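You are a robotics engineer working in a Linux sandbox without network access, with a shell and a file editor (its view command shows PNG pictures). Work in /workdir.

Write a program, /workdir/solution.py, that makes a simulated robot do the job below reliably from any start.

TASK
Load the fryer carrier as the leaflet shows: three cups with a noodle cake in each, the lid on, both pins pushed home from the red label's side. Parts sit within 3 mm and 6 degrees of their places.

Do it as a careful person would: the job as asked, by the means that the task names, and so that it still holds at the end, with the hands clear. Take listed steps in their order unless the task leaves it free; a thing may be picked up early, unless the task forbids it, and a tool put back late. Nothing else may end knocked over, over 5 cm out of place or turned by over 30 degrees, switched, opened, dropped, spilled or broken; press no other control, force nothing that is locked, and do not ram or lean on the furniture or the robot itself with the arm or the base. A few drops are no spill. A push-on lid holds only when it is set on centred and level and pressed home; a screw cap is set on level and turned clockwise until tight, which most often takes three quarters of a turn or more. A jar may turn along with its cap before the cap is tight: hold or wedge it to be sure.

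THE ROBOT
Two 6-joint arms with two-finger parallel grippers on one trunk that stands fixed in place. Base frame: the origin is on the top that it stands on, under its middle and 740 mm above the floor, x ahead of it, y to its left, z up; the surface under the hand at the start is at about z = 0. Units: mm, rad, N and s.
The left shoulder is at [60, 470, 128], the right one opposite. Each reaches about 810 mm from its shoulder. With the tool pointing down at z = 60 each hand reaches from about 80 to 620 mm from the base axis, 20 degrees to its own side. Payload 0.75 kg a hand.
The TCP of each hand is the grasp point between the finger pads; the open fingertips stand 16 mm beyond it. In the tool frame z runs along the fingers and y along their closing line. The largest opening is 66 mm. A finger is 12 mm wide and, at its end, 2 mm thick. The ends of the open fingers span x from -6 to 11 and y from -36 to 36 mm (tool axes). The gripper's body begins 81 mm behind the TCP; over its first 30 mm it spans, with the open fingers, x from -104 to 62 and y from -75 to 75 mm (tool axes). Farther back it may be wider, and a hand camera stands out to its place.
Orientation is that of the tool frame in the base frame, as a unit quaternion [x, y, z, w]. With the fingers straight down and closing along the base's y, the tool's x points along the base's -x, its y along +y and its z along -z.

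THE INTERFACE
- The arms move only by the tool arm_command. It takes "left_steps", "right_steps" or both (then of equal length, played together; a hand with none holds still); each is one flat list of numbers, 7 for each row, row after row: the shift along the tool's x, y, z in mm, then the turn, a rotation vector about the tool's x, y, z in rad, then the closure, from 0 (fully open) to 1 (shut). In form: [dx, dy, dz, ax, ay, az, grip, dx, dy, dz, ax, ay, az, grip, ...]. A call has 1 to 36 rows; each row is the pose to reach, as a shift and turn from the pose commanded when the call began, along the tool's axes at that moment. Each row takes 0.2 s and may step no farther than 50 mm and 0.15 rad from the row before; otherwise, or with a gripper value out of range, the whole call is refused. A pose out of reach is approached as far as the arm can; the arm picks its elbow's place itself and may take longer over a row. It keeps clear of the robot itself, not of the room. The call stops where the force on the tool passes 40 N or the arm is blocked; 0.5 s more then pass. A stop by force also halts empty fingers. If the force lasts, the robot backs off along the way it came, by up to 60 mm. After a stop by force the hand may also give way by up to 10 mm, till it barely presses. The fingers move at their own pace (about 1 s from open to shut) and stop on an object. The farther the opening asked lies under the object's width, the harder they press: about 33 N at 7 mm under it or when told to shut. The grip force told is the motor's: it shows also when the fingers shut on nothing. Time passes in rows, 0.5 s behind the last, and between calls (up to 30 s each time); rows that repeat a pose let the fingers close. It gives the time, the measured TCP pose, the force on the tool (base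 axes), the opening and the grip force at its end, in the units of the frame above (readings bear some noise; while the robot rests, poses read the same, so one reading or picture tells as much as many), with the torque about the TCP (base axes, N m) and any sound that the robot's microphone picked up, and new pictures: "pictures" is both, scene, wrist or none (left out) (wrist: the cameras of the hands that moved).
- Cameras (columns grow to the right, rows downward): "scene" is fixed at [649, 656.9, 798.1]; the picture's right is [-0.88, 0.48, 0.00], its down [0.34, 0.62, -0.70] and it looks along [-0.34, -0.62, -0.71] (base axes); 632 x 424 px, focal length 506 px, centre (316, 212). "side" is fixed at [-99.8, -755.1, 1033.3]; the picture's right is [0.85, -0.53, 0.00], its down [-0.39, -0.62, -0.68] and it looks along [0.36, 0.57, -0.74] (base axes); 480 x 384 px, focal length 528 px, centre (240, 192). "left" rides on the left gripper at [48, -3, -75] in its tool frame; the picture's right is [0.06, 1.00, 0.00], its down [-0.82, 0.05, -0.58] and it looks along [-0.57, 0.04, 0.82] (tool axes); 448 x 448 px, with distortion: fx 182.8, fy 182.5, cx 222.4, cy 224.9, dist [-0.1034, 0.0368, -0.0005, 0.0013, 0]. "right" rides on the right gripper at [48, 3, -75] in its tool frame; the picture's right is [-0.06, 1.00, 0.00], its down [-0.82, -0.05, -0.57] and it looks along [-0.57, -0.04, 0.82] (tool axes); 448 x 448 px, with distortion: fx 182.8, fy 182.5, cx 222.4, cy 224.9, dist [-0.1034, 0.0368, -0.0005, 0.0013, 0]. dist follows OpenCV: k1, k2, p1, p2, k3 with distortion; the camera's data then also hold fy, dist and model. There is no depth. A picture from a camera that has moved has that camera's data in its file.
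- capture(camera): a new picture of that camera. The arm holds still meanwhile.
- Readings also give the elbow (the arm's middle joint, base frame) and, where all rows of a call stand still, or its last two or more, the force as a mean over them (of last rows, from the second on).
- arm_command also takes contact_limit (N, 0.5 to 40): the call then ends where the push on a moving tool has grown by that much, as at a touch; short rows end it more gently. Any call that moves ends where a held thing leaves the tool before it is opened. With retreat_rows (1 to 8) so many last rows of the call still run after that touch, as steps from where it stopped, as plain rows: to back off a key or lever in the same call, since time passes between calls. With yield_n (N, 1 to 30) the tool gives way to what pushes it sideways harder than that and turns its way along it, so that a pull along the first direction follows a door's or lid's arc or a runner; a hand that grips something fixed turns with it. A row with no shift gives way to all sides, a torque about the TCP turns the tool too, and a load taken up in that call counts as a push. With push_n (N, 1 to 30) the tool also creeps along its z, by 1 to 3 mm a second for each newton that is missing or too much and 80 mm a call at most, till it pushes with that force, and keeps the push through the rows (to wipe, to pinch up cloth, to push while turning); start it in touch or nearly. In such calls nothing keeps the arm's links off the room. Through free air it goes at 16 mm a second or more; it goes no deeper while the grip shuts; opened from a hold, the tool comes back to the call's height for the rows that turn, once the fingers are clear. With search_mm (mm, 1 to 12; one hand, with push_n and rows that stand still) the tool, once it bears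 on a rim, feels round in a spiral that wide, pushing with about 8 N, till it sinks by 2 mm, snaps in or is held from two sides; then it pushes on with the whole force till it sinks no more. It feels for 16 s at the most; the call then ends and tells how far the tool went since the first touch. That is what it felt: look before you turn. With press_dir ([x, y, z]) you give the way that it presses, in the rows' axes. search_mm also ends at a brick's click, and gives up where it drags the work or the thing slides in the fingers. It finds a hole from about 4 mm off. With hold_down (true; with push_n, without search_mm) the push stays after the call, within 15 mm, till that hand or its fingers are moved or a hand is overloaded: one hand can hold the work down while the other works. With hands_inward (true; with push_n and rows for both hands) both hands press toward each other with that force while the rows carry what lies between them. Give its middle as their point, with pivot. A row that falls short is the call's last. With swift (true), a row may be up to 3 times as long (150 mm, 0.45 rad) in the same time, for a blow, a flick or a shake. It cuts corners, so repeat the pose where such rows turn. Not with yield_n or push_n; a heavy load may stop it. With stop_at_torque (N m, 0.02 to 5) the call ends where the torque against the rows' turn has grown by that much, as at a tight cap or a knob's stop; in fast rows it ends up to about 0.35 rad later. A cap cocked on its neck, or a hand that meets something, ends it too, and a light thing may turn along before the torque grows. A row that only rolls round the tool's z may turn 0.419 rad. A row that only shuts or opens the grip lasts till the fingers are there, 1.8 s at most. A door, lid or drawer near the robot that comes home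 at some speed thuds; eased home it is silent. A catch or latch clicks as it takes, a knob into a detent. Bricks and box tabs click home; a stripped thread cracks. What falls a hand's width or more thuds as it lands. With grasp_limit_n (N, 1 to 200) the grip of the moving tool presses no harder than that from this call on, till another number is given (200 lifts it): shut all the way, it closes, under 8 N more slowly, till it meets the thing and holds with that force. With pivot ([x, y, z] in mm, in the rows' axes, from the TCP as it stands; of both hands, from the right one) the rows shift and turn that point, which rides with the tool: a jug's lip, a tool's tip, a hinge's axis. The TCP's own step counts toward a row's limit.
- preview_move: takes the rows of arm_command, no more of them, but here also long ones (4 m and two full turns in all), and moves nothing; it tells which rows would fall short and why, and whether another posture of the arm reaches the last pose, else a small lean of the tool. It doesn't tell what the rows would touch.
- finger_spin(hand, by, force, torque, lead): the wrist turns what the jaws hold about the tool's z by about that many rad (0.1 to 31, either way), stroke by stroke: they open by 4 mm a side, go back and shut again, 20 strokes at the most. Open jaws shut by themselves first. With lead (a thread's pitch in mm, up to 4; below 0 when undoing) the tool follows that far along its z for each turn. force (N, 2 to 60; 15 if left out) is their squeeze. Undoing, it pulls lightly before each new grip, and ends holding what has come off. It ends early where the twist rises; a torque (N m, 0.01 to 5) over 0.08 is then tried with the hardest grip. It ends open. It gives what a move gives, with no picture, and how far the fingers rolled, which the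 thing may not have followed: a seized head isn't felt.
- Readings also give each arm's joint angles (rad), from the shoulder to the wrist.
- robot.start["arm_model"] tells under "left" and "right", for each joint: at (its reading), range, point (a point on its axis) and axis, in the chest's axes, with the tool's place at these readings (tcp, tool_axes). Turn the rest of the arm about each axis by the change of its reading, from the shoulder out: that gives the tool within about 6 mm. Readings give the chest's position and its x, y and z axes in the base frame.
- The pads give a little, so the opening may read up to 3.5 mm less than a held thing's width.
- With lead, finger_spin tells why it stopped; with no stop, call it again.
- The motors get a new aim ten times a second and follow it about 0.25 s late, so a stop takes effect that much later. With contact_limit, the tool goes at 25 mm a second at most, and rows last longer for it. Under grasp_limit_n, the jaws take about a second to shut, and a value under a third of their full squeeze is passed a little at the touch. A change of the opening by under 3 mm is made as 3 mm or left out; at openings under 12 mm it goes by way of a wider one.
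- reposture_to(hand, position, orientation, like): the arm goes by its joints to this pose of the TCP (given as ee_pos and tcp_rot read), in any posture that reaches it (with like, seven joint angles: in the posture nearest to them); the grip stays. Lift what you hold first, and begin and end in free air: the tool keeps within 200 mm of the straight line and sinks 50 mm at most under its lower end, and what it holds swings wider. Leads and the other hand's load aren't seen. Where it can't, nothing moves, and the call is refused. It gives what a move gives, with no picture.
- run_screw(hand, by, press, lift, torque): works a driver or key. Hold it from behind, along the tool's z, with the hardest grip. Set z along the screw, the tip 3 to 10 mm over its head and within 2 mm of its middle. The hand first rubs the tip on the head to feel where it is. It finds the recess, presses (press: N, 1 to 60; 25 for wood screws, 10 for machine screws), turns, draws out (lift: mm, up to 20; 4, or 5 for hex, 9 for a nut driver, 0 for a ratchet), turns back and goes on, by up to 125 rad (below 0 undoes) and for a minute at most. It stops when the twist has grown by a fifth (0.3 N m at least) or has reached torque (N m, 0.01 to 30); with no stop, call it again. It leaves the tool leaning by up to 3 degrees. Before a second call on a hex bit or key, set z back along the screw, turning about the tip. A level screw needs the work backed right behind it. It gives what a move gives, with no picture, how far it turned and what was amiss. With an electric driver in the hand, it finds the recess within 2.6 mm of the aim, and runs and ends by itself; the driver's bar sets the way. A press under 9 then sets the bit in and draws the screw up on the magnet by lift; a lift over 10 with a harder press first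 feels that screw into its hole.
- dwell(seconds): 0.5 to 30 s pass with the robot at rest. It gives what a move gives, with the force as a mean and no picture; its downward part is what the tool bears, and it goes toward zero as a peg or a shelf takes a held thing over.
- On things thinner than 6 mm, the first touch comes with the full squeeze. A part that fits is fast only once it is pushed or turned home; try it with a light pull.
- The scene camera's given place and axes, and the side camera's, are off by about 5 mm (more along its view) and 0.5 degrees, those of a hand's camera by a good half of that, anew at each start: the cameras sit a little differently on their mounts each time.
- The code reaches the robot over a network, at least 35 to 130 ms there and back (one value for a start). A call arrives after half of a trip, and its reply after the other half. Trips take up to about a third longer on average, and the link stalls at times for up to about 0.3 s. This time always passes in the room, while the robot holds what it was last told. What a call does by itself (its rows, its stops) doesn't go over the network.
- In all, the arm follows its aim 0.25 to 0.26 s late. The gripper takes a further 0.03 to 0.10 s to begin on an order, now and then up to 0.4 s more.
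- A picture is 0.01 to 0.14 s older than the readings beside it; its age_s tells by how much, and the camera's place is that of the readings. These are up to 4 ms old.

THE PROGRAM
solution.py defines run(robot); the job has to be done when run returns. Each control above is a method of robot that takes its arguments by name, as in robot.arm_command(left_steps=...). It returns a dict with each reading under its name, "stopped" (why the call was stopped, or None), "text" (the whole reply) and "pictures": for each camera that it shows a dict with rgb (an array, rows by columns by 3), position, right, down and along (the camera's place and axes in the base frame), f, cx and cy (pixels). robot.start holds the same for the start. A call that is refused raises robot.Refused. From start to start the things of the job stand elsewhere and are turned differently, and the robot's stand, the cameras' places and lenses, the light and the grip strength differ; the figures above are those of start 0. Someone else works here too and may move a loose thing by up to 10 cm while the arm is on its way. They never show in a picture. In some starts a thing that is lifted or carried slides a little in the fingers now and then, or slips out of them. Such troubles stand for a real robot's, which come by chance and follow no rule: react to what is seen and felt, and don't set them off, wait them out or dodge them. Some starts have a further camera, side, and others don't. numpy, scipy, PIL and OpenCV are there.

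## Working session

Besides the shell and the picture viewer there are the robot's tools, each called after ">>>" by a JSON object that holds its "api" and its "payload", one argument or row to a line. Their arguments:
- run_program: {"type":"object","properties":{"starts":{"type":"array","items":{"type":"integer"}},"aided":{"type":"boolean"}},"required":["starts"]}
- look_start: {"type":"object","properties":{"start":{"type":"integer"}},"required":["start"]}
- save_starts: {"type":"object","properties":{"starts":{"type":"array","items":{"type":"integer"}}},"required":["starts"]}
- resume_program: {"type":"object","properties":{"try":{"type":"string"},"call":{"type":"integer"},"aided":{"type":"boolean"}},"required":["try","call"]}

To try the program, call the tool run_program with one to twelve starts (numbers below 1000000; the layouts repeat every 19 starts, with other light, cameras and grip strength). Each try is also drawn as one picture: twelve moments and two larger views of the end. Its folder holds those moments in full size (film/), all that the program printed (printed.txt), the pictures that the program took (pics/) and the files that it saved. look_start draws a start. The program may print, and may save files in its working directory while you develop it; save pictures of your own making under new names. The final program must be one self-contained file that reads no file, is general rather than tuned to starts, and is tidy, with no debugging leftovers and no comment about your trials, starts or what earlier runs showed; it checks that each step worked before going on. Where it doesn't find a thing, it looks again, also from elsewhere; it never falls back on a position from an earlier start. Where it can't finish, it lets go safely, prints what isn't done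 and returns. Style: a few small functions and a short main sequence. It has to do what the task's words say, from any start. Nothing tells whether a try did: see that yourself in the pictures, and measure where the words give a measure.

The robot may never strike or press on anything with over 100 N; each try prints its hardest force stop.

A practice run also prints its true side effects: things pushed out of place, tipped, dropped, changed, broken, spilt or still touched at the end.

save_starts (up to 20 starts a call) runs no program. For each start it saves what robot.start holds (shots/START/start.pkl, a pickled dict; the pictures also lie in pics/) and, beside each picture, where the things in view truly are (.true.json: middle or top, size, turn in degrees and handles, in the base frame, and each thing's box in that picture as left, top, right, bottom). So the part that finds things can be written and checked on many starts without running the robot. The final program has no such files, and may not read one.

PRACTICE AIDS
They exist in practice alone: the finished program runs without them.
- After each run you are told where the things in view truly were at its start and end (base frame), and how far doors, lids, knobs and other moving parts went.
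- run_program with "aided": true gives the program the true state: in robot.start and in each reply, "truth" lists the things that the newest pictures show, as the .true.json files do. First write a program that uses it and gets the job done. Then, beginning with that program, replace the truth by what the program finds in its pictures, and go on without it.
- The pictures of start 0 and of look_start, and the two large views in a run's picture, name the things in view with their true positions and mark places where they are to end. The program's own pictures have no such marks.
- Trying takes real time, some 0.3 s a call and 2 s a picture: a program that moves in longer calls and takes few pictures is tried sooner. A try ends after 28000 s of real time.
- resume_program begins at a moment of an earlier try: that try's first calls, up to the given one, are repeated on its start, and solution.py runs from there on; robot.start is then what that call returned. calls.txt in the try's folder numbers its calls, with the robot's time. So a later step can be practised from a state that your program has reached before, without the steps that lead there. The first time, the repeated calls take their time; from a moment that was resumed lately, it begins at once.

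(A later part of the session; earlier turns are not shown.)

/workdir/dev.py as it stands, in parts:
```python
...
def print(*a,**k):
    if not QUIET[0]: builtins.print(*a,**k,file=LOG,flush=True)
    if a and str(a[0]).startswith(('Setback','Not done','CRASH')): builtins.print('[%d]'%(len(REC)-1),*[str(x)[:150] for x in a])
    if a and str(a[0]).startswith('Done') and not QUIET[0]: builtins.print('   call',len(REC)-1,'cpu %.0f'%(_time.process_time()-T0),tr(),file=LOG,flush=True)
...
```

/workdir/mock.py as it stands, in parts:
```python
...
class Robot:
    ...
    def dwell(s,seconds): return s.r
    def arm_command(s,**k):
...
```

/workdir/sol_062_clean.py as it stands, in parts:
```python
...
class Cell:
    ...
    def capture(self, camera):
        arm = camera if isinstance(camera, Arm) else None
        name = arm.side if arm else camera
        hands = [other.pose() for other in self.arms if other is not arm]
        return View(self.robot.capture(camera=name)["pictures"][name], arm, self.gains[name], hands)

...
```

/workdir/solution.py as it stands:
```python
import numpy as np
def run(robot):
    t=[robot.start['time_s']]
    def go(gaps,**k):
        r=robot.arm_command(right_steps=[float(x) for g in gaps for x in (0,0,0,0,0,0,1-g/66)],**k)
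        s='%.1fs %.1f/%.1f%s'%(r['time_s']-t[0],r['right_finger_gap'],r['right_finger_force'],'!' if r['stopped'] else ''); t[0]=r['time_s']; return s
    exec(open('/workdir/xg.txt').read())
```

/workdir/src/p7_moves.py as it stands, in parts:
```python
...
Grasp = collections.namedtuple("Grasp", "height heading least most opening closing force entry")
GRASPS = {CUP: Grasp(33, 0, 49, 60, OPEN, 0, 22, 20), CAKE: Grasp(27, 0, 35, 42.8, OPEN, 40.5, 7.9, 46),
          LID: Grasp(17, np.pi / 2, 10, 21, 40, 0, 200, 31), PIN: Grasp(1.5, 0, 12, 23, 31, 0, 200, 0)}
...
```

```bash
cd /workdir && sed -i 's/OPEN, 40.5, 7.9, 46)/OPEN, 41, 7.9, 46)/' src/p7_moves.py && cat > xg.py <<'EOF'
import numpy as np
def run(robot):
    t=[robot.start['time_s']]
    def go(gaps,dx=0,**k):
        r=robot.arm_command(right_steps=[float(x) for i,g in enumerate(gaps) for x in (dx*((i+1)%2),0,0,0,0,0,1-g/66)],**k)
        s='%.1fs %.1f/%.1f%s'%(r['time_s']-t[0],r['right_finger_gap'],r['right_finger_force'],'!' if r['stopped'] else ''); t[0]=r['time_s']; return s
    def dw(s=0.5):
        r=robot.dwell(seconds=s); s='dw %.1f/%.1f'%(r['right_finger_gap'],r['right_finger_force']); t[0]=r['time_s']; return s
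    exec(open('/workdir/xg.txt').read())
EOF
cp xg.py solution.py
cat > xg.txt <<'EOF'
print('start',dw())
print('to50',go([50]*2,grasp_limit_n=3),dw())
print('shut3',go([0],grasp_limit_n=3),dw(),dw(),dw(2),go([0]*3),go([0]*6,dx=1),dw())
print(robot.arm_command(right_steps=[0,0,0,0,0,0,1.0])['text'][:900])
print('open',go([66]*2))
print('probe',go([50]*2,grasp_limit_n=200),go([47]),go([44]),dw(),go([66]*2))
EOF
```

```text
(no output)
```

>>> {"api": "resume_program", "payload": {
  "try": "064_start227",
  "call": 161
}}

```text
start 227: the program ran to its end; ended at 335 s after 17 calls; force stops 0; side effects: carrier cake broken; picture: runs/066_start227/film.png
truly, at the start (base frame, mm): fryer carrier middle [435.0, 32.0, 43.0], turned -89.0 degrees; perforated steel cup middle [438.0, 353.0, 23.0], turned -130.0 degrees; small noodle cake middle [141.0, -204.0, 22.0], turned -84.0 degrees; perforated steel cup middle [306.0, 371.0, 23.0], turned 105.0 degrees; small noodle cake middle [213.0, -272.0, 22.0], turned -44.0 degrees; perforated steel cup middle [157.0, 345.0, 23.0], turned 29.0 degrees; small noodle cake middle [270.0, -191.0, 22.0], turned -4.0 degrees; carrier lid middle [385.0, 255.0, 16.0], turned 176.0 degrees; brass locking pin middle [227.0, 142.0, 9.0], turned 149.0 degrees; brass locking pin middle [501.0, -226.0, 9.0], turned -120.0 degrees; leaflet middle [675.0, -246.0, 133.0], turned -90.0 degrees; white cake dish middle [209.0, -234.0, 8.0], turned -84.0 degrees
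truly, at the end (base frame, mm): fryer carrier middle [436.0, 31.0, 43.0], turned -89.0 degrees; perforated steel cup middle [363.0, -38.0, 31.0], turned -175.0 degrees; small noodle cake middle [140.0, -204.0, 22.0], turned -84.0 degrees; perforated steel cup middle [362.0, 30.0, 31.0], turned 76.0 degrees; small noodle cake middle [213.0, -272.0, 22.0], turned -44.0 degrees; perforated steel cup middle [361.0, 98.0, 31.0], turned -136.0 degrees; small noodle cake middle [268.0, -189.0, 22.0], turned -4.0 degrees; carrier lid middle [385.0, 255.0, 16.0], turned 176.0 degrees; brass locking pin middle [227.0, 142.0, 9.0], turned 149.0 degrees; brass locking pin middle [501.0, -226.0, 9.0], turned -120.0 degrees; white cake dish middle [209.0, -234.0, 8.0], turned -84.0 degrees; leaflet middle [675.0, -246.0, 133.0], turned -90.0 degrees
start dw 66.1/0.1
to50 1.8s 51.0/0.0 dw 51.0/0.2
shut3 1.2s 42.9/8.2 dw 38.6/12.3 dw 35.1/7.3 dw 35.1/3.9 1.1s 35.1/4.2 1.8s 35.1/4.2 dw 35.1/4.3
time_s: 327.2
left_ee_pos: [301.5, 464.6, 227.4]
left_tcp_rot: [-0.006, 0.999, -0.03, -0.022]
left_force: [8.8, -0.8, 4.4]
left_mean force: [10.26, -0.66, 4.38]
left_wrist_torque: [0.1, -0.12, 0.01]
left_finger_gap: 66.1
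left_finger_force: 0.0
left_joint angles: [-0.028, -0.36, 0.0, 1.941, 0.061, 1.604, -0.016]
left_elbow: [9.8, 469.1, 430.0]
right_ee_pos: [271.7, -200.9, 36.0]
right_tcp_rot: [-0.383, 0.919, 0.034, 0.091]
right_force: [-1.2, -4.2, 3.2]
right_mean force: [-2.19, -3.31, 2.94]
right_wrist_torque: [0.29, -0.2, 0.03]
right_finger_gap: 35.1
right_finger_force: 4.5
right_joint angles: [0.923, 0.051, 0.0, 2.218, -0.051, 0.684, 0.169]
right_elbow: [104.9, -410.9, 424.9]
right joints allow a turn about the tool's z of: [2.793, -3.142]
chest position: [-0.0, -0.0, 128.1]
chest axes: [[1.0, 0.0, 0.0001], [0.0, 1.0, 0.0], [-0.0001, 0.0, 1.0]]
open 2.1s 66.1/0.0
probe 1.2s 49.9/0.0 1.2s 47.0/0.1 1.3s 44.1/0.0 dw 44.1/0.0 1.4s 66.1/0.1
```

```bash
cd /workdir && cat > xg.txt <<'EOF'
def series(n):
    out=[]
    for _ in range(n):
        r=robot.preview_move(right_steps=[0,0,0,0,0,0,0.5])
        out.append('%.2f:%s/%s'%(r.get('time_s',-1)-t[0],r.get('right_finger_gap'),r.get('right_finger_force')))
    return ' '.join(out)
print(series(2))
def series(n):
    out=[]
    for _ in range(n):
        r=robot.capture(camera='right')
        out.append('%.2f:%s/%s'%(r.get('time_s',-1)-t[0],r.get('right_finger_gap'),r.get('right_finger_force')))
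    return ' '.join(out)
print('mv41',go([41],dx=0.3,grasp_limit_n=200),series(12))
print('open',go([66]*2))
print('mv41',go([41],dx=0.3,grasp_limit_n=7.9),series(12))
print('open',go([66]*2))
print('mv41x8',go([41]*8,dx=0.3,grasp_limit_n=200),series(3),go([41]*8,dx=0.3),go([41]*8,dx=0.3))
print('open',go([66]*2))
print('mv41x8 7.9',go([41]*8,dx=0.3,grasp_limit_n=7.9),series(3),go([41]*8,dx=0.3),go([41]*8,dx=0.3))
print('open',go([66]*2))
EOF
```

```text
(no output)
```

>>> {"api": "resume_program", "payload": {
  "try": "064_start227",
  "call": 161
}}

```text
start 227: the program crashed; ended at 313 s after 0 calls; force stops 0; side effects: none; picture: runs/067_start227/film.png
truly, at the start (base frame, mm): fryer carrier middle [435.0, 32.0, 43.0], turned -89.0 degrees; perforated steel cup middle [438.0, 353.0, 23.0], turned -130.0 degrees; small noodle cake middle [141.0, -204.0, 22.0], turned -84.0 degrees; perforated steel cup middle [306.0, 371.0, 23.0], turned 105.0 degrees; small noodle cake middle [213.0, -272.0, 22.0], turned -44.0 degrees; perforated steel cup middle [157.0, 345.0, 23.0], turned 29.0 degrees; small noodle cake middle [270.0, -191.0, 22.0], turned -4.0 degrees; carrier lid middle [385.0, 255.0, 16.0], turned 176.0 degrees; brass locking pin middle [227.0, 142.0, 9.0], turned 149.0 degrees; brass locking pin middle [501.0, -226.0, 9.0], turned -120.0 degrees; leaflet middle [675.0, -246.0, 133.0], turned -90.0 degrees; white cake dish middle [209.0, -234.0, 8.0], turned -84.0 degrees
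truly, at the end (base frame, mm): fryer carrier middle [436.0, 31.0, 43.0], turned -89.0 degrees; perforated steel cup middle [363.0, -38.0, 31.0], turned -175.0 degrees; small noodle cake middle [141.0, -204.0, 22.0], turned -84.0 degrees; perforated steel cup middle [362.0, 30.0, 31.0], turned 76.0 degrees; small noodle cake middle [213.0, -272.0, 22.0], turned -44.0 degrees; perforated steel cup middle [361.0, 98.0, 31.0], turned -136.0 degrees; small noodle cake middle [270.0, -191.0, 22.0], turned -4.0 degrees; carrier lid middle [385.0, 255.0, 16.0], turned 176.0 degrees; brass locking pin middle [227.0, 142.0, 9.0], turned 149.0 degrees; brass locking pin middle [501.0, -226.0, 9.0], turned -120.0 degrees; white cake dish middle [209.0, -234.0, 8.0], turned -84.0 degrees; leaflet middle [675.0, -246.0, 133.0], turned -90.0 degrees
Traceback (most recent call last):
  File "solution.py", line 9, in run
    exec(open('/workdir/xg.txt').read())
    ~~~~^^^^^^^^^^^^^^^^^^^^^^^^^^^^^^^^
  File "<string>", line 7, in <module>
  File "<string>", line 4, in series
NameError: name 'robot' is not defined
```

```bash
cd /workdir && sed -i "s|exec(open('/workdir/xg.txt').read())|exec(open('/workdir/xg.txt').read(),dict(robot=robot,go=go,dw=dw,t=t,np=np))|" xg.py && cp xg.py solution.py
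```

```text
(no output)
```

>>> {"api": "resume_program", "payload": {
  "try": "064_start227",
  "call": 161
}}

```text
start 227: the program ran to its end; ended at 339 s after 44 calls; force stops 0; side effects: carrier cake broken; picture: runs/068_start227/film.png
truly, at the start (base frame, mm): fryer carrier middle [435.0, 32.0, 43.0], turned -89.0 degrees; perforated steel cup middle [438.0, 353.0, 23.0], turned -130.0 degrees; small noodle cake middle [141.0, -204.0, 22.0], turned -84.0 degrees; perforated steel cup middle [306.0, 371.0, 23.0], turned 105.0 degrees; small noodle cake middle [213.0, -272.0, 22.0], turned -44.0 degrees; perforated steel cup middle [157.0, 345.0, 23.0], turned 29.0 degrees; small noodle cake middle [270.0, -191.0, 22.0], turned -4.0 degrees; carrier lid middle [385.0, 255.0, 16.0], turned 176.0 degrees; brass locking pin middle [227.0, 142.0, 9.0], turned 149.0 degrees; brass locking pin middle [501.0, -226.0, 9.0], turned -120.0 degrees; leaflet middle [675.0, -246.0, 133.0], turned -90.0 degrees; white cake dish middle [209.0, -234.0, 8.0], turned -84.0 degrees
truly, at the end (base frame, mm): fryer carrier middle [436.0, 31.0, 43.0], turned -89.0 degrees; perforated steel cup middle [363.0, -38.0, 31.0], turned -175.0 degrees; small noodle cake middle [141.0, -204.0, 22.0], turned -84.0 degrees; perforated steel cup middle [362.0, 30.0, 31.0], turned 76.0 degrees; small noodle cake middle [213.0, -272.0, 22.0], turned -44.0 degrees; perforated steel cup middle [361.0, 98.0, 31.0], turned -136.0 degrees; small noodle cake middle [270.0, -188.0, 22.0], turned -5.0 degrees; carrier lid middle [385.0, 255.0, 16.0], turned 176.0 degrees; brass locking pin middle [227.0, 142.0, 9.0], turned 149.0 degrees; brass locking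 pin middle [501.0, -226.0, 9.0], turned -120.0 degrees; white cake dish middle [209.0, -234.0, 8.0], turned -84.0 degrees; leaflet middle [675.0, -246.0, 133.0], turned -90.0 degrees
-313.70:None/None -313.70:None/None
mv41 1.8s 39.4/3.2! -315.50:None/None -315.50:None/None -315.50:None/None -315.50:None/None -315.50:None/None -315.50:None/None -315.50:None/None -315.50:None/None -315.50:None/None -315.50:None/None -315.50:None/None -315.50:None/None
open 2.3s 66.1/0.0
mv41 2.6s 41.2/2.3 -320.40:None/None -320.40:None/None -320.40:None/None -320.40:None/None -320.40:None/None -320.40:None/None -320.40:None/None -320.40:None/None -320.40:None/None -320.40:None/None -320.40:None/None -320.40:None/None
open 2.3s 66.1/0.1
mv41x8 1.9s 41.5/0.2! -324.60:None/None -324.60:None/None -324.60:None/None 1.3s 41.5/0.3! 2.2s 41.5/0.3
open 1.3s 66.1/0.1
mv41x8 7.9 4.7s 41.2/0.6 -334.10:None/None -334.10:None/None -334.10:None/None 2.4s 41.2/0.8 2.2s 41.2/0.1
open 1.4s 66.1/0.0
```

```bash
cd /workdir && cat > xg.txt <<'EOF'
sg=[1]
def gl(gaps,dx=0,**k):
    sg[0]*=-1
    r=robot.arm_command(left_steps=[float(x) for i,g in enumerate(gaps) for x in (sg[0]*dx*(i+1),0,0,0,0,0,1-g/66)],**k)
    s='%.2fs %.1f/%.1f%s'%(r['time_s']-t[0],r['left_finger_gap'],r['left_finger_force'],'!' if r['stopped'] else ''); t[0]=r['time_s']; return s
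def dl(s=0.5):
    r=robot.dwell(seconds=s); s='dw %.1f/%.1f'%(r['left_finger_gap'],r['left_finger_force']); t[0]=r['time_s']; return s
for lim in (200,7.9):
  for n in (1,1,2,3,4):
    print(lim,n,gl([41]*n,dx=4,grasp_limit_n=lim),dl(),dl(),dl(),dl(),'|',gl([66]*2,grasp_limit_n=200))
  for a in (47,44.5):
    print(lim,'from',a,gl([a]*2,grasp_limit_n=lim),gl([41],dx=4),dl(),dl(),dl(),'|',gl([66]*2,grasp_limit_n=200))
EOF
```

```text
(no output)
```

>>> {"api": "resume_program", "payload": {
  "try": "064_start227",
  "call": 161
}}

```text
start 227: the program ran to its end; ended at 410 s after 84 calls; force stops 0; side effects: none; picture: runs/069_start227/film.png
truly, at the start (base frame, mm): fryer carrier middle [435.0, 32.0, 43.0], turned -89.0 degrees; perforated steel cup middle [438.0, 353.0, 23.0], turned -130.0 degrees; small noodle cake middle [141.0, -204.0, 22.0], turned -84.0 degrees; perforated steel cup middle [306.0, 371.0, 23.0], turned 105.0 degrees; small noodle cake middle [213.0, -272.0, 22.0], turned -44.0 degrees; perforated steel cup middle [157.0, 345.0, 23.0], turned 29.0 degrees; small noodle cake middle [270.0, -191.0, 22.0], turned -4.0 degrees; carrier lid middle [385.0, 255.0, 16.0], turned 176.0 degrees; brass locking pin middle [227.0, 142.0, 9.0], turned 149.0 degrees; brass locking pin middle [501.0, -226.0, 9.0], turned -120.0 degrees; leaflet middle [675.0, -246.0, 133.0], turned -90.0 degrees; white cake dish middle [209.0, -234.0, 8.0], turned -84.0 degrees
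truly, at the end (base frame, mm): fryer carrier middle [436.0, 31.0, 43.0], turned -89.0 degrees; perforated steel cup middle [363.0, -38.0, 31.0], turned -175.0 degrees; small noodle cake middle [141.0, -204.0, 22.0], turned -84.0 degrees; perforated steel cup middle [362.0, 30.0, 31.0], turned 76.0 degrees; small noodle cake middle [213.0, -272.0, 22.0], turned -44.0 degrees; perforated steel cup middle [361.0, 98.0, 31.0], turned -136.0 degrees; small noodle cake middle [270.0, -191.0, 22.0], turned -4.0 degrees; carrier lid middle [385.0, 255.0, 16.0], turned 176.0 degrees; brass locking pin middle [227.0, 142.0, 9.0], turned 149.0 degrees; brass locking pin middle [501.0, -226.0, 9.0], turned -120.0 degrees; white cake dish middle [209.0, -234.0, 8.0], turned -84.0 degrees; leaflet middle [675.0, -246.0, 133.0], turned -90.0 degrees
200 1 1.20s 40.9/0.1 dw 40.9/0.0 dw 40.9/0.1 dw 40.9/0.1 dw 40.9/0.1 | 1.20s 66.1/0.0
200 1 0.70s 40.9/0.1 dw 40.9/0.1 dw 40.9/0.0 dw 40.9/0.1 dw 40.9/0.0 | 1.40s 66.1/0.0
200 2 1.00s 40.9/0.0 dw 40.9/0.0 dw 40.9/0.0 dw 40.9/0.1 dw 40.9/0.1 | 1.30s 66.1/0.2
200 3 1.20s 40.9/0.2 dw 40.9/0.0 dw 40.9/0.1 dw 40.9/0.0 dw 40.9/0.1 | 1.30s 66.1/0.1
200 4 1.40s 40.9/0.1 dw 40.9/0.0 dw 40.9/0.1 dw 40.9/0.0 dw 40.9/0.2 | 1.40s 66.1/0.1
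200 from 47 1.10s 47.0/0.0 1.30s 40.9/0.1 dw 40.9/0.1 dw 40.9/0.2 dw 40.9/0.1 | 1.40s 66.1/0.0
200 from 44.5 1.30s 44.1/0.1 1.30s 40.9/0.0 dw 40.9/0.0 dw 40.9/0.0 dw 40.9/0.1 | 1.40s 66.1/0.0
7.9 1 0.80s 57.7/0.0 dw 42.6/0.0 dw 42.6/0.1 dw 42.6/0.0 dw 42.6/0.0 | 1.70s 65.5/0.1
7.9 1 0.90s 54.2/0.0 dw 42.3/0.2 dw 42.3/0.1 dw 42.3/0.0 dw 42.3/0.0 | 1.40s 66.1/0.1
7.9 2 0.90s 55.7/0.0 dw 42.0/0.1 dw 42.0/0.1 dw 42.0/0.2 dw 42.0/0.1 | 1.40s 66.1/0.0
7.9 3 1.10s 51.0/0.0 dw 42.0/0.1 dw 42.0/0.0 dw 42.0/0.0 dw 42.0/0.1 | 1.20s 66.1/0.1
7.9 4 1.50s 45.5/0.1 dw 42.6/0.0 dw 42.6/0.0 dw 42.6/0.1 dw 42.6/0.0 | 1.40s 65.5/0.1
7.9 from 47 1.90s 47.6/0.2 1.30s 41.5/0.1 dw 41.5/0.1 dw 41.5/0.1 dw 41.5/0.2 | 1.40s 65.5/0.1
7.9 from 44.5 2.00s 44.7/0.0 1.30s 41.8/0.2 dw 41.8/0.0 dw 41.8/0.0 dw 41.8/0.1 | 1.30s 65.8/0.0
```

```bash
cd /workdir && cat > xg.txt <<'EOF'
print(go([50]*2,grasp_limit_n=200))
for g in (45,44.5,44,43.5,43,44,42.5,42,44,41.5,41,44):
    print(g,go([g]),dw(),dw(1),go([g]*3),go([g]*4,dx=0.3),'|',go([50]))
EOF
```

```text
(no output)
```

>>> {"api": "resume_program", "payload": {
  "try": "064_start227",
  "call": 161
}}

```text
start 227: the program ran to its end; ended at 405 s after 73 calls; force stops 0; side effects: none; picture: runs/070_start227/film.png
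truly, at the start (base frame, mm): fryer carrier middle [435.0, 32.0, 43.0], turned -89.0 degrees; perforated steel cup middle [438.0, 353.0, 23.0], turned -130.0 degrees; small noodle cake middle [141.0, -204.0, 22.0], turned -84.0 degrees; perforated steel cup middle [306.0, 371.0, 23.0], turned 105.0 degrees; small noodle cake middle [213.0, -272.0, 22.0], turned -44.0 degrees; perforated steel cup middle [157.0, 345.0, 23.0], turned 29.0 degrees; small noodle cake middle [270.0, -191.0, 22.0], turned -4.0 degrees; carrier lid middle [385.0, 255.0, 16.0], turned 176.0 degrees; brass locking pin middle [227.0, 142.0, 9.0], turned 149.0 degrees; brass locking pin middle [501.0, -226.0, 9.0], turned -120.0 degrees; leaflet middle [675.0, -246.0, 133.0], turned -90.0 degrees; white cake dish middle [209.0, -234.0, 8.0], turned -84.0 degrees
truly, at the end (base frame, mm): fryer carrier middle [436.0, 31.0, 43.0], turned -89.0 degrees; perforated steel cup middle [363.0, -38.0, 31.0], turned -175.0 degrees; small noodle cake middle [140.0, -204.0, 22.0], turned -84.0 degrees; perforated steel cup middle [362.0, 30.0, 31.0], turned 76.0 degrees; small noodle cake middle [213.0, -272.0, 22.0], turned -44.0 degrees; perforated steel cup middle [361.0, 98.0, 31.0], turned -136.0 degrees; small noodle cake middle [269.0, -188.0, 22.0], turned -4.0 degrees; carrier lid middle [385.0, 255.0, 16.0], turned 176.0 degrees; brass locking pin middle [227.0, 142.0, 9.0], turned 149.0 degrees; brass locking pin middle [501.0, -226.0, 9.0], turned -120.0 degrees; white cake dish middle [209.0, -234.0, 8.0], turned -84.0 degrees; leaflet middle [675.0, -246.0, 133.0], turned -90.0 degrees
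1.1s 49.9/0.2
45 1.0s 45.2/0.4 dw 45.2/0.1 dw 45.2/0.4 1.1s 45.2/0.6 1.4s 45.2/0.1 | 0.8s 50.2/0.1
44.5 1.6s 44.1/0.4! dw 44.1/0.3 dw 44.1/0.6 1.1s 44.1/0.4 1.4s 44.1/0.5 | 1.0s 50.2/0.0
44 1.6s 44.4/0.8! dw 44.1/0.0 dw 44.1/0.6 1.2s 44.1/0.4 1.3s 44.1/0.3 | 1.0s 50.2/0.1
43.5 1.7s 43.5/0.2! dw 43.5/0.4 dw 43.5/0.9 1.2s 43.5/0.7 1.4s 43.5/0.9 | 0.9s 50.5/0.1
43 1.8s 42.6/1.4! dw 42.6/0.4 dw 42.6/1.0 1.2s 42.6/0.8 1.4s 42.6/1.1 | 1.0s 50.5/0.0
44 1.7s 44.1/0.1 dw 44.1/0.4 dw 44.1/0.5 1.1s 44.1/0.7 1.4s 44.1/0.1 | 1.0s 50.2/0.0
42.5 0.9s 42.6/0.7 dw 42.3/0.4 dw 42.3/1.0 1.0s 42.3/0.8! 1.4s 42.3/1.1 | 1.4s 50.5/0.0
42 1.7s 41.5/1.0! dw 41.5/1.1 dw 41.5/0.8 1.1s 41.5/1.1 1.4s 41.5/0.7 | 1.0s 49.6/0.0
44 0.9s 43.8/0.2 dw 43.5/0.2 dw 43.5/0.1 1.1s 43.5/0.2 1.4s 43.8/0.2 | 0.8s 49.6/0.0
41.5 1.6s 40.3/1.6! dw 40.3/1.6 dw 40.3/1.4 1.2s 40.3/1.3 1.4s 40.3/1.5 | 0.9s 50.5/0.0
41 1.2s 40.3/1.7! dw 40.3/1.9 dw 40.3/1.9 1.1s 40.3/1.6 1.4s 40.3/2.0 | 1.0s 50.2/0.0
44 1.6s 45.2/0.0 dw 45.2/0.0 dw 45.2/0.1 1.1s 45.2/0.0 1.4s 45.2/0.0 | 1.0s 50.2/0.1
```

```bash
cd /workdir && cat > xg.txt <<'EOF'
for lim in (1.5,1.5,3,3,3,5,5,7.9,7.9,3):
    print(lim,go([41]*4,grasp_limit_n=lim),dw(),dw(),dw(),dw(1),go([41]*3),go([41]*4,dx=0.3),'|',go([66],grasp_limit_n=200))
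EOF
```

```text
(no output)
```

>>> {"api": "resume_program", "payload": {
  "try": "064_start227",
  "call": 161
}}

```text
start 227: the program ran to its end; ended at 429 s after 80 calls; force stops 0; side effects: none; picture: runs/071_start227/film.png
truly, at the start (base frame, mm): fryer carrier middle [435.0, 32.0, 43.0], turned -89.0 degrees; perforated steel cup middle [438.0, 353.0, 23.0], turned -130.0 degrees; small noodle cake middle [141.0, -204.0, 22.0], turned -84.0 degrees; perforated steel cup middle [306.0, 371.0, 23.0], turned 105.0 degrees; small noodle cake middle [213.0, -272.0, 22.0], turned -44.0 degrees; perforated steel cup middle [157.0, 345.0, 23.0], turned 29.0 degrees; small noodle cake middle [270.0, -191.0, 22.0], turned -4.0 degrees; carrier lid middle [385.0, 255.0, 16.0], turned 176.0 degrees; brass locking pin middle [227.0, 142.0, 9.0], turned 149.0 degrees; brass locking pin middle [501.0, -226.0, 9.0], turned -120.0 degrees; leaflet middle [675.0, -246.0, 133.0], turned -90.0 degrees; white cake dish middle [209.0, -234.0, 8.0], turned -84.0 degrees
truly, at the end (base frame, mm): fryer carrier middle [436.0, 31.0, 43.0], turned -89.0 degrees; perforated steel cup middle [363.0, -38.0, 31.0], turned -175.0 degrees; small noodle cake middle [140.0, -204.0, 22.0], turned -84.0 degrees; perforated steel cup middle [362.0, 30.0, 31.0], turned 76.0 degrees; small noodle cake middle [213.0, -272.0, 22.0], turned -44.0 degrees; perforated steel cup middle [361.0, 98.0, 31.0], turned -136.0 degrees; small noodle cake middle [270.0, -188.0, 22.0], turned -5.0 degrees; carrier lid middle [385.0, 255.0, 16.0], turned 176.0 degrees; brass locking pin middle [227.0, 142.0, 9.0], turned 149.0 degrees; brass locking pin middle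 [501.0, -226.0, 9.0], turned -120.0 degrees; white cake dish middle [209.0, -234.0, 8.0], turned -84.0 degrees; leaflet middle [675.0, -246.0, 133.0], turned -90.0 degrees
1.5 3.7s 41.2/0.5! dw 41.2/1.1 dw 41.2/1.5 dw 41.2/0.5 dw 41.2/0.7 1.2s 41.2/1.0 1.4s 41.2/0.4 | 1.1s 66.1/0.1
1.5 3.6s 41.5/0.7 dw 41.5/0.9 dw 41.5/1.0 dw 41.5/0.9 dw 41.5/1.0 1.2s 41.5/1.7 1.3s 41.5/1.1 | 1.2s 66.1/0.0
3 3.4s 40.9/1.3! dw 40.9/1.0 dw 40.9/0.5 dw 40.9/0.5 dw 40.9/1.3 1.2s 40.9/0.8 1.4s 40.9/0.3 | 1.1s 65.8/0.0
3 3.3s 41.5/1.1! dw 41.5/1.2 dw 41.5/0.6 dw 41.5/0.8 dw 41.5/1.2 1.2s 41.5/1.0 1.4s 41.5/0.3 | 1.1s 66.1/0.0
3 2.8s 40.9/1.0! dw 40.9/0.7 dw 40.9/0.7 dw 40.9/1.5 dw 40.9/1.4 1.2s 40.9/0.8 1.4s 40.9/1.0 | 1.2s 65.8/0.1
5 2.7s 40.6/1.2! dw 40.6/1.5 dw 40.6/1.0 dw 40.6/1.4 dw 40.6/1.5 1.1s 40.6/1.1 1.4s 40.6/1.1 | 1.2s 65.5/0.0
5 2.8s 41.2/0.3! dw 41.2/0.7 dw 41.2/1.1 dw 41.2/1.2 dw 41.2/0.7 1.2s 41.2/1.0 1.3s 41.2/0.7 | 1.2s 66.1/0.1
7.9 3.2s 40.6/1.3! dw 40.6/1.1 dw 40.6/1.4 dw 40.6/0.6 dw 40.6/1.0 1.1s 40.6/1.2 1.4s 40.6/1.0 | 1.2s 65.8/0.0
7.9 2.6s 40.3/1.6! dw 40.3/1.1 dw 40.3/1.5 dw 40.3/1.3 dw 40.3/1.2 1.2s 40.3/1.1 1.4s 40.3/0.8 | 1.2s 66.1/0.0
3 3.2s 40.9/1.5! dw 40.9/0.8 dw 40.9/0.8 dw 40.9/1.1 dw 40.9/1.4 1.2s 40.9/1.1 1.4s 40.9/0.7 | 1.1s 65.8/0.1
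```

```bash
cd /workdir && cat > xg.txt <<'EOF'
sg=[1]
def both(g,n,**k):
    sg[0]*=-1
    r=robot.arm_command(left_steps=[float(x) for i in range(n) for x in (sg[0]*4*(i+1),0,0,0,0,0,0)],right_steps=[0,0,0,0,0,0,1-g/66]*n,**k)
    return r
for lim in (1.5,3,7.9):
    pts=[]
    for n in (1,2,3,1,2,3):
        go([56],grasp_limit_n=200); t0=t[0]
        r=both(41,n,grasp_limit_n=lim)
        for j in range(5):
            pts.append((round(r['time_s']-t0,1),r['right_finger_gap'],r['right_finger_force']))
            r=robot.dwell(seconds=0.5)
    print(lim,' '.join('%.1f:%.1f/%.1f'%p for p in sorted(pts)))
EOF
```

```text
(no output)
```

>>> {"api": "resume_program", "payload": {
  "try": "064_start227",
  "call": 161
}}

```text
start 227: the program ran to its end; ended at 446 s after 126 calls; force stops 0; side effects: carrier cake broken; carrier cake is still touched; picture: runs/072_start227/film.png
truly, at the start (base frame, mm): fryer carrier middle [435.0, 32.0, 43.0], turned -89.0 degrees; perforated steel cup middle [438.0, 353.0, 23.0], turned -130.0 degrees; small noodle cake middle [141.0, -204.0, 22.0], turned -84.0 degrees; perforated steel cup middle [306.0, 371.0, 23.0], turned 105.0 degrees; small noodle cake middle [213.0, -272.0, 22.0], turned -44.0 degrees; perforated steel cup middle [157.0, 345.0, 23.0], turned 29.0 degrees; small noodle cake middle [270.0, -191.0, 22.0], turned -4.0 degrees; carrier lid middle [385.0, 255.0, 16.0], turned 176.0 degrees; brass locking pin middle [227.0, 142.0, 9.0], turned 149.0 degrees; brass locking pin middle [501.0, -226.0, 9.0], turned -120.0 degrees; leaflet middle [675.0, -246.0, 133.0], turned -90.0 degrees; white cake dish middle [209.0, -234.0, 8.0], turned -84.0 degrees
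truly, at the end (base frame, mm): fryer carrier middle [436.0, 31.0, 43.0], turned -89.0 degrees; perforated steel cup middle [363.0, -38.0, 31.0], turned -175.0 degrees; small noodle cake middle [140.0, -204.0, 22.0], turned -84.0 degrees; perforated steel cup middle [362.0, 30.0, 31.0], turned 76.0 degrees; small noodle cake middle [213.0, -272.0, 22.0], turned -44.0 degrees; perforated steel cup middle [361.0, 98.0, 31.0], turned -136.0 degrees; small noodle cake middle [270.0, -188.0, 22.0], turned -10.0 degrees; carrier lid middle [385.0, 255.0, 16.0], turned 176.0 degrees; brass locking pin middle [227.0, 142.0, 9.0], turned 149.0 degrees; brass locking pin middle [501.0, -226.0, 9.0], turned -120.0 degrees; white cake dish middle [209.0, -234.0, 8.0], turned -84.0 degrees; leaflet middle [675.0, -246.0, 133.0], turned -90.0 degrees
1.5 0.8:46.1/0.1 1.0:43.5/0.0 1.1:44.9/2.2 1.2:41.8/3.7 1.2:42.0/6.4 1.3:44.4/1.4 1.8:40.6/1.0 2.0:40.6/0.4 2.2:40.9/0.8 2.2:41.8/5.5 2.3:40.3/0.2 2.4:40.3/5.3 2.9:40.3/0.5 3.1:40.6/0.4 3.2:41.5/1.3 3.3:40.3/1.1 3.3:40.9/0.5 3.4:41.2/1.8 4.0:40.3/0.7 4.2:40.6/1.2 4.3:40.0/8.1 4.4:40.3/0.7 4.4:40.9/0.7 4.5:41.2/2.0 5.1:40.3/1.4 5.2:40.6/1.0 5.4:40.9/0.3 5.4:40.9/0.5 5.5:40.3/0.8 5.6:41.2/1.5
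3 0.8:45.8/0.1 0.9:43.8/0.0 1.0:43.2/0.1 1.0:46.1/0.1 1.2:41.8/6.8 1.3:42.0/2.9 1.8:40.0/0.8 2.0:40.3/0.2 2.1:40.3/0.4 2.1:40.6/0.3 2.3:39.7/0.9 2.4:41.8/0.1 2.9:40.0/0.2 3.1:40.3/0.7 3.2:40.3/0.6 3.2:40.6/0.8 3.3:39.7/0.7 3.5:41.2/0.0 4.0:40.0/0.9 4.1:40.3/0.8 4.2:40.3/1.3 4.2:40.6/0.8 4.4:39.7/0.4 4.5:41.2/0.6 5.0:40.0/0.0 5.2:40.3/1.1 5.3:40.3/0.8 5.3:40.6/0.4 5.5:39.7/1.0 5.6:41.2/0.4
7.9 1.0:44.4/0.1 1.1:42.0/3.1 1.2:42.3/0.8 1.2:42.3/1.5 1.3:40.9/5.3 1.5:39.1/25.6 2.0:41.2/0.0 2.2:41.2/0.1 2.2:41.2/0.6 2.3:41.2/0.4 2.4:41.5/0.9 2.5:41.5/0.9 3.1:41.5/0.3 3.2:41.2/0.3 3.3:41.2/0.6 3.3:41.5/0.6 3.5:40.9/0.1 3.6:41.2/0.3 4.2:41.5/0.9 4.3:41.2/0.5 4.4:41.2/0.6 4.4:41.5/0.1 4.5:41.2/0.9 4.7:41.2/0.2 5.2:41.5/0.7 5.4:41.2/0.9 5.4:41.5/0.1 5.5:41.2/0.2 5.6:41.2/0.4 5.8:41.2/0.3
```

```bash
cd /workdir && cat > xg.txt <<'EOF'
sg=[1]
def both(g,n,**k):
    sg[0]*=-1
    r=robot.arm_command(left_steps=[float(x) for i in range(n) for x in (sg[0]*4*(i+1),0,0,0,0,0,0)],right_steps=[0,0,0,0,0,0,1-g/66]*n,**k)
    return r
print(' '.join(go([40.5]*4,grasp_limit_n=3)[4:]+'>'+go([40.5]*3)[5:]+go([66],grasp_limit_n=200)[:0] for _ in range(30)))
for lim in (3,):
    pts=[]
    for n in (2,3,4,5,6)*4:
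        go([56],grasp_limit_n=200); t0=t[0]
        r=both(40.5,n,grasp_limit_n=lim)
        for j in range(2):
            pts.append((round(r['time_s']-t0,1),r['right_finger_gap'],r['right_finger_force']))
            r=robot.dwell(seconds=0.5)
    print(lim,' '.join('%.1f:%.1f/%.1f'%p for p in sorted(pts)))
go([66],grasp_limit_n=200)
EOF
```

```text
(no output)
```

>>> {"api": "resume_program", "payload": {
  "try": "064_start227",
  "call": 161
}}

```text
start 227: the program ran to its end; ended at 565 s after 171 calls; force stops 0; side effects: carrier cake broken; picture: runs/073_start227/film.png
truly, at the start (base frame, mm): fryer carrier middle [435.0, 32.0, 43.0], turned -89.0 degrees; perforated steel cup middle [438.0, 353.0, 23.0], turned -130.0 degrees; small noodle cake middle [141.0, -204.0, 22.0], turned -84.0 degrees; perforated steel cup middle [306.0, 371.0, 23.0], turned 105.0 degrees; small noodle cake middle [213.0, -272.0, 22.0], turned -44.0 degrees; perforated steel cup middle [157.0, 345.0, 23.0], turned 29.0 degrees; small noodle cake middle [270.0, -191.0, 22.0], turned -4.0 degrees; carrier lid middle [385.0, 255.0, 16.0], turned 176.0 degrees; brass locking pin middle [227.0, 142.0, 9.0], turned 149.0 degrees; brass locking pin middle [501.0, -226.0, 9.0], turned -120.0 degrees; leaflet middle [675.0, -246.0, 133.0], turned -90.0 degrees; white cake dish middle [209.0, -234.0, 8.0], turned -84.0 degrees
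truly, at the end (base frame, mm): fryer carrier middle [436.0, 31.0, 43.0], turned -89.0 degrees; perforated steel cup middle [363.0, -38.0, 31.0], turned -175.0 degrees; small noodle cake middle [141.0, -204.0, 22.0], turned -84.0 degrees; perforated steel cup middle [362.0, 30.0, 31.0], turned 76.0 degrees; small noodle cake middle [213.0, -272.0, 22.0], turned -44.0 degrees; perforated steel cup middle [361.0, 98.0, 31.0], turned -136.0 degrees; small noodle cake middle [277.0, -186.0, 22.0], turned -12.0 degrees; carrier lid middle [385.0, 255.0, 16.0], turned 176.0 degrees; brass locking pin middle [227.0, 142.0, 9.0], turned 149.0 degrees; brass locking pin middle [501.0, -226.0, 9.0], turned -120.0 degrees; white cake dish middle [209.0, -234.0, 8.0], turned -84.0 degrees; leaflet middle [675.0, -246.0, 133.0], turned -90.0 degrees
 40.9/0.5!>40.9/1.2  40.9/1.3!>40.6/1.3  40.9/1.3!>40.9/0.6  40.9/0.9!>40.9/0.8  40.9/0.8!>40.9/0.7  40.6/0.8!>40.6/1.5  40.6/1.1!>40.6/1.0  40.9/0.2!>40.9/1.3  40.6/0.9!>40.3/1.1  40.0/0.9!>39.7/0.9  38.0/3.4!>40.3/1.1  39.7/1.3!>39.7/1.6  40.0/0.0!>40.3/1.1  39.7/1.6!>39.7/1.0  43.5/0.0!>35.7/15.7  39.7/1.4!>39.7/0.8  40.9/1.1>40.6/1.3  38.0/3.1!>40.6/0.0  39.7/1.5!>39.7/1.5  40.6/0.1!>40.9/0.3  39.7/1.2!>39.7/0.5  40.3/1.2!>40.9/0.3  39.7/1.2!>39.7/0.7  39.4/1.4!>39.4/1.5  39.7/1.3!>39.7/0.9  40.6/0.8!>40.9/0.0  41.8/0.2!>34.8/4.2  39.7/1.0!>39.4/1.4  40.3/1.1!>40.3/1.5  39.7/0.7!>39.7/1.5
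3 1.1:41.8/2.9 1.1:41.8/3.8 1.1:42.6/0.0 1.2:41.8/5.1 1.2:42.0/1.3 1.2:42.0/2.6 1.2:42.0/5.4 1.2:42.3/0.2 1.3:41.2/2.9 1.4:40.6/2.3 1.4:40.6/3.1 1.4:41.2/1.9 1.5:40.3/8.6 1.6:40.3/2.2 1.6:40.3/6.9 1.6:40.6/1.2 1.8:40.6/1.9 2.1:40.0/0.7 2.2:38.0/1.0 2.2:40.6/0.7 2.2:41.5/0.1 2.3:39.7/0.9 2.3:40.0/0.7 2.3:40.3/0.2 2.3:40.9/0.1 2.4:39.7/0.8 2.4:40.0/0.8 2.4:40.6/1.2 2.5:39.7/0.9 2.5:40.0/0.5 2.5:40.3/0.7 2.5:40.6/0.2 2.6:40.6/0.4 2.6:40.6/1.9 2.6:40.9/0.4 2.7:40.0/0.9 2.9:40.3/1.1 3.5:39.7/0.6 3.5:39.7/0.9 3.6:40.0/1.1
```

```bash
cd /workdir && cat > xg.txt <<'EOF'
def tr():
    r=robot.capture(camera='right')
    return [x for x in r['truth'] if 'cake' in str(x.get('name')) and 'dish' not in str(x.get('name'))][-1]
print(tr())
r=robot.arm_command(right_steps=[0,0,0,0,0,0,1.0]*6,grasp_limit_n=20)
print([l for l in r['text'].split('\n') if not l.startswith(('left','right','chest'))],r['right_finger_gap'],r['right_finger_force'])
print(dw(),dw(),dw())
print(tr())
go([66],grasp_limit_n=200)
print(tr())
for g in (44,43,42,41,40,39): print(g,go([g]),dw(),go([50]))
EOF
```

```text
(no output)
```

>>> {"api": "resume_program", "payload": {
  "try": "064_start227",
  "call": 161,
  "aided": true
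}}

```text
start 227: the program ran to its end; ended at 339 s after 26 calls; force stops 0; side effects: carrier cake broken; picture: runs/074_start227/film.png
truly, at the start (base frame, mm): fryer carrier middle [435.0, 32.0, 43.0], turned -89.0 degrees; perforated steel cup middle [438.0, 353.0, 23.0], turned -130.0 degrees; small noodle cake middle [141.0, -204.0, 22.0], turned -84.0 degrees; perforated steel cup middle [306.0, 371.0, 23.0], turned 105.0 degrees; small noodle cake middle [213.0, -272.0, 22.0], turned -44.0 degrees; perforated steel cup middle [157.0, 345.0, 23.0], turned 29.0 degrees; small noodle cake middle [270.0, -191.0, 22.0], turned -4.0 degrees; carrier lid middle [385.0, 255.0, 16.0], turned 176.0 degrees; brass locking pin middle [227.0, 142.0, 9.0], turned 149.0 degrees; brass locking pin middle [501.0, -226.0, 9.0], turned -120.0 degrees; leaflet middle [675.0, -246.0, 133.0], turned -90.0 degrees; white cake dish middle [209.0, -234.0, 8.0], turned -84.0 degrees
truly, at the end (base frame, mm): fryer carrier middle [436.0, 31.0, 43.0], turned -89.0 degrees; perforated steel cup middle [363.0, -38.0, 31.0], turned -175.0 degrees; small noodle cake middle [140.0, -204.0, 22.0], turned -84.0 degrees; perforated steel cup middle [362.0, 30.0, 31.0], turned 76.0 degrees; small noodle cake middle [213.0, -272.0, 22.0], turned -44.0 degrees; perforated steel cup middle [361.0, 98.0, 31.0], turned -136.0 degrees; small noodle cake middle [268.0, -189.0, 22.0], turned -2.0 degrees; carrier lid middle [385.0, 255.0, 16.0], turned 176.0 degrees; brass locking pin middle [227.0, 142.0, 9.0], turned 149.0 degrees; brass locking pin middle [501.0, -226.0, 9.0], turned -120.0 degrees; white cake dish middle [209.0, -234.0, 8.0], turned -84.0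 degrees; leaflet middle [675.0, -246.0, 133.0], turned -90.0 degrees
{'name': 'small noodle cake', 'centre': [270.0, -191.0, 22.0], 'size': [46.0, 46.0, 36.0], 'yaw': -4.0, 'tilt': 0, 'foot_top_z': [4.0, 40.0]}
['time_s: 315.9'] 26.7 17.3
dw 22.0/15.2 dw 19.1/17.4 dw 17.1/17.1
{'name': 'small noodle cake', 'centre': [268.0, -189.0, 22.0], 'size': [46.0, 46.0, 36.0], 'yaw': -2.0, 'tilt': 0, 'foot_top_z': [4.0, 40.0]}
{'name': 'small noodle cake', 'centre': [268.0, -189.0, 22.0], 'size': [46.0, 46.0, 36.0], 'yaw': -2.0, 'tilt': 0, 'foot_top_z': [4.0, 40.0]}
44 1.2s 43.8/0.1 dw 43.8/0.1 1.0s 49.9/0.1
43 0.9s 42.9/0.1 dw 42.9/0.0 1.0s 49.9/0.0
42 0.9s 41.8/0.1 dw 41.8/0.0 1.0s 49.9/0.0
41 0.9s 40.9/0.0 dw 40.9/0.0 1.0s 49.9/0.0
40 1.0s 40.0/0.1 dw 40.0/0.0 1.0s 49.9/0.1
39 1.0s 38.9/0.2 dw 38.9/0.1 1.0s 49.9/0.1
```

```bash
cd /workdir && cat runs/065_start227/printed.txt | cut -c1-170
```

```text
steps200 1.1s 49.9/0.2 1.3s 47.0/0.1 0.8s 44.4/0.9 1.5s 40.0/2.5! 0.8s 40.0/2.0 1.1s 40.0/2.6 1.4s 66.1/0.0
steps200 1.2s 49.9/0.0 1.2s 47.0/0.0 2.0s 44.1/0.7! 1.5s 41.5/0.0! 1.2s 40.9/0.3 1.2s 40.9/0.5 1.4s 65.8/0.0
steps200 1.1s 49.9/0.1 1.3s 47.0/0.0 0.8s 43.8/0.1 1.9s 41.2/0.9! 0.7s 41.2/0.5 1.2s 41.2/0.9 1.4s 66.1/0.1
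steps200 1.3s 49.9/0.0 1.3s 47.0/0.1 0.8s 44.1/0.0 1.9s 41.5/1.1! 0.8s 41.2/0.8 1.1s 41.5/0.8 1.4s 66.1/0.0
jump200 1.7s 41.2/0.6! 0.8s 41.2/0.8 0.8s 41.2/0.7 1.1s 41.2/0.8 1.4s 66.1/0.1
jump200 1.7s 39.7/0.6! 0.8s 39.7/1.2 0.7s 39.7/0.6 1.2s 39.7/1.1 1.4s 65.8/0.0
jump200 1.9s 41.2/1.9! 0.8s 41.2/1.2 0.8s 41.2/1.7 1.1s 41.2/1.2 1.4s 66.1/0.1
jump200 1.8s 41.2/1.1! 1.3s 41.2/0.0 1.3s 41.2/0.2 1.1s 41.2/0.8 1.4s 66.1/0.1
steps7.9 1.8s 51.6/0.1 0.9s 48.7/0.0 1.0s 45.5/0.1 1.1s 40.0/1.3! 0.8s 40.0/0.9 1.2s 40.0/1.7 1.4s 66.1/0.0
steps7.9 1.7s 51.0/0.1 0.8s 48.1/0.1 1.3s 44.9/0.1 1.6s 41.5/0.4! 1.3s 41.2/1.0 1.2s 40.9/0.7 1.3s 66.1/0.1
steps7.9 1.8s 51.0/0.0 1.0s 48.1/0.1 0.9s 45.2/0.2 1.2s 40.0/1.2! 0.8s 39.7/1.1 1.1s 39.7/0.6 1.2s 65.8/0.1
steps7.9 1.6s 50.8/0.1 1.2s 47.8/0.1 1.3s 44.7/0.1 1.3s 41.2/0.0 1.2s 40.9/0.6 1.2s 40.9/0.9 1.2s 65.8/0.2
jump7.9 2.1s 40.0/22.7 0.8s 41.2/0.2 0.8s 41.5/0.3 1.2s 41.5/0.2 1.3s 66.1/0.0
jump7.9 2.4s 40.0/1.6 0.8s 39.7/0.4 0.7s 39.7/0.7 1.2s 39.7/0.5 1.2s 65.8/0.0
jump7.9 2.2s 39.4/24.9 0.4s 41.2/0.1! 1.4s 41.2/0.0 1.1s 41.2/1.0 1.4s 66.1/0.1
jump7.9 2.5s 40.0/1.2! 0.8s 39.7/1.1 0.8s 39.7/1.0 1.1s 39.7/1.6 1.4s 65.8/0.1
jump7.9x4 2.5s 41.2/0.6! 0.7s 41.5/0.8 0.8s 41.2/0.9 1.2s 41.2/0.3 1.3s 66.1/0.1
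jump7.9x4 2.6s 41.2/0.4! 1.3s 34.8/11.1 0.8s 41.2/0.9 1.1s 41.2/0.3 1.4s 66.1/0.0
jump7.9x4 2.4s 39.7/1.2! 0.8s 39.7/0.8 0.8s 39.7/1.2 1.1s 39.7/1.2 1.4s 65.8/0.0
jump7.9x4 3.3s 41.2/0.8 0.7s 41.2/0.5 0.8s 41.2/0.8 1.2s 41.2/0.3 1.4s 66.1/0.1
```

```bash
cd /workdir && cat > xg.txt <<'EOF'
print(go([38],grasp_limit_n=200),go([38]*3),dw(),dw(3),dw(10),go([66]))
print(' | '.join(go([41])+' '+go([41]*3)[5:]+go([66])[:0] for _ in range(30)))
dw(30)
print(go([47]),go([44]),dw(),go([41]),dw(),go([66]))
EOF
```

```text
(no output)
```

>>> {"api": "resume_program", "payload": {
  "try": "064_start227",
  "call": 161
}}

```text
start 227: the program ran to its end; ended at 478 s after 103 calls; force stops 0; side effects: carrier cake broken; picture: runs/075_start227/film.png
truly, at the start (base frame, mm): fryer carrier middle [435.0, 32.0, 43.0], turned -89.0 degrees; perforated steel cup middle [438.0, 353.0, 23.0], turned -130.0 degrees; small noodle cake middle [141.0, -204.0, 22.0], turned -84.0 degrees; perforated steel cup middle [306.0, 371.0, 23.0], turned 105.0 degrees; small noodle cake middle [213.0, -272.0, 22.0], turned -44.0 degrees; perforated steel cup middle [157.0, 345.0, 23.0], turned 29.0 degrees; small noodle cake middle [270.0, -191.0, 22.0], turned -4.0 degrees; carrier lid middle [385.0, 255.0, 16.0], turned 176.0 degrees; brass locking pin middle [227.0, 142.0, 9.0], turned 149.0 degrees; brass locking pin middle [501.0, -226.0, 9.0], turned -120.0 degrees; leaflet middle [675.0, -246.0, 133.0], turned -90.0 degrees; white cake dish middle [209.0, -234.0, 8.0], turned -84.0 degrees
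truly, at the end (base frame, mm): fryer carrier middle [436.0, 31.0, 43.0], turned -89.0 degrees; perforated steel cup middle [363.0, -38.0, 31.0], turned -175.0 degrees; small noodle cake middle [141.0, -204.0, 22.0], turned -84.0 degrees; perforated steel cup middle [362.0, 30.0, 31.0], turned 76.0 degrees; small noodle cake middle [213.0, -272.0, 22.0], turned -44.0 degrees; perforated steel cup middle [361.0, 98.0, 31.0], turned -136.0 degrees; small noodle cake middle [273.0, -186.0, 22.0], turned -12.0 degrees; carrier lid middle [385.0, 255.0, 16.0], turned 176.0 degrees; brass locking pin middle [227.0, 142.0, 9.0], turned 149.0 degrees; brass locking pin middle [501.0, -226.0, 9.0], turned -120.0 degrees; white cake dish middle [209.0, -234.0, 8.0], turned -84.0 degrees; leaflet middle [675.0, -246.0, 133.0], turned -90.0 degrees
1.1s 39.1/4.2 1.2s 38.9/3.4 dw 38.9/3.4 dw 38.9/3.9 dw 38.9/3.0 1.2s 66.1/0.0
1.2s 41.5/1.8 41.5/1.4 | 1.6s 39.4/2.9! 39.4/2.8 | 1.7s 39.4/2.8! 39.4/2.6 | 1.9s 41.5/0.0! 41.2/1.2 | 1.8s 40.9/0.1! 41.2/0.8 | 2.0s 39.4/1.5! 39.4/1.5 | 1.2s 39.7/1.9 39.4/1.1 | 1.1s 39.7/2.0 39.4/1.4 | 1.1s 39.4/1.6 39.1/0.7 | 1.1s 39.4/2.2 39.1/0.8 | 1.1s 39.7/1.9 39.4/0.9 | 1.2s 39.4/1.6 39.1/1.3 | 1.2s 39.4/1.4 39.4/1.2 | 1.2s 39.4/1.9 39.4/0.7 | 1.0s 39.7/2.7 39.1/1.3 | 1.1s 39.4/2.1 39.4/1.5 | 1.1s 39.4/2.0 39.1/1.4 | 1.1s 39.7/2.0 39.4/0.8 | 1.2s 39.4/2.0 39.1/1.2 | 1.2s 39.4/1.3 39.4/1.3 | 1.2s 39.4/1.4 39.4/0.7 | 1.4s 39.4/1.6 39.4/0.5 | 1.1s 39.7/1.4! 39.4/1.8 | 1.1s 39.4/1.7 39.1/1.2 | 1.1s 39.4/1.9 39.4/1.2 | 1.1s 39.4/1.2 39.4/0.7 | 1.2s 39.4/1.4! 39.4/1.5 | 1.2s 39.4/2.4 39.1/1.8 | 1.2s 39.4/1.8 39.4/1.3 | 1.4s 39.4/1.1 39.4/0.8
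0.9s 47.0/0.0 1.3s 44.1/0.0 dw 44.1/0.0 0.8s 39.7/3.2 dw 42.3/0.0 1.2s 66.1/0.0
```

```bash
cd /workdir && cat > xg.txt <<'EOF'
sg=[1]
def both(g,n,**k):
    sg[0]*=-1
    r=robot.arm_command(left_steps=[float(x) for i in range(n) for x in (sg[0]*4*(i+1),0,0,0,0,0,0)],right_steps=[0,0,0,0,0,0,1-g/66]*n,**k)
    return '%.1f/%.1f%s'%(r['right_finger_gap'],r['right_finger_force'],'!' if r['stopped'] else '')
def width():
    rs=[robot.dwell(seconds=0.5) for _ in range(6)]; f=np.mean([r['right_finger_force'] for r in rs]); g=rs[-1]['right_finger_gap']
    return '= %.1f/%.1f w%.1f'%(g,f,g+f/0.47)
for n in range(12):
    go([50],grasp_limit_n=200)
    print(go([44]),go([44]*2),'|',both(40,1,grasp_limit_n=3),both(40,1),both(40,1),both(40,1),width())
go([66],grasp_limit_n=200)
EOF
```

```text
(no output)
```

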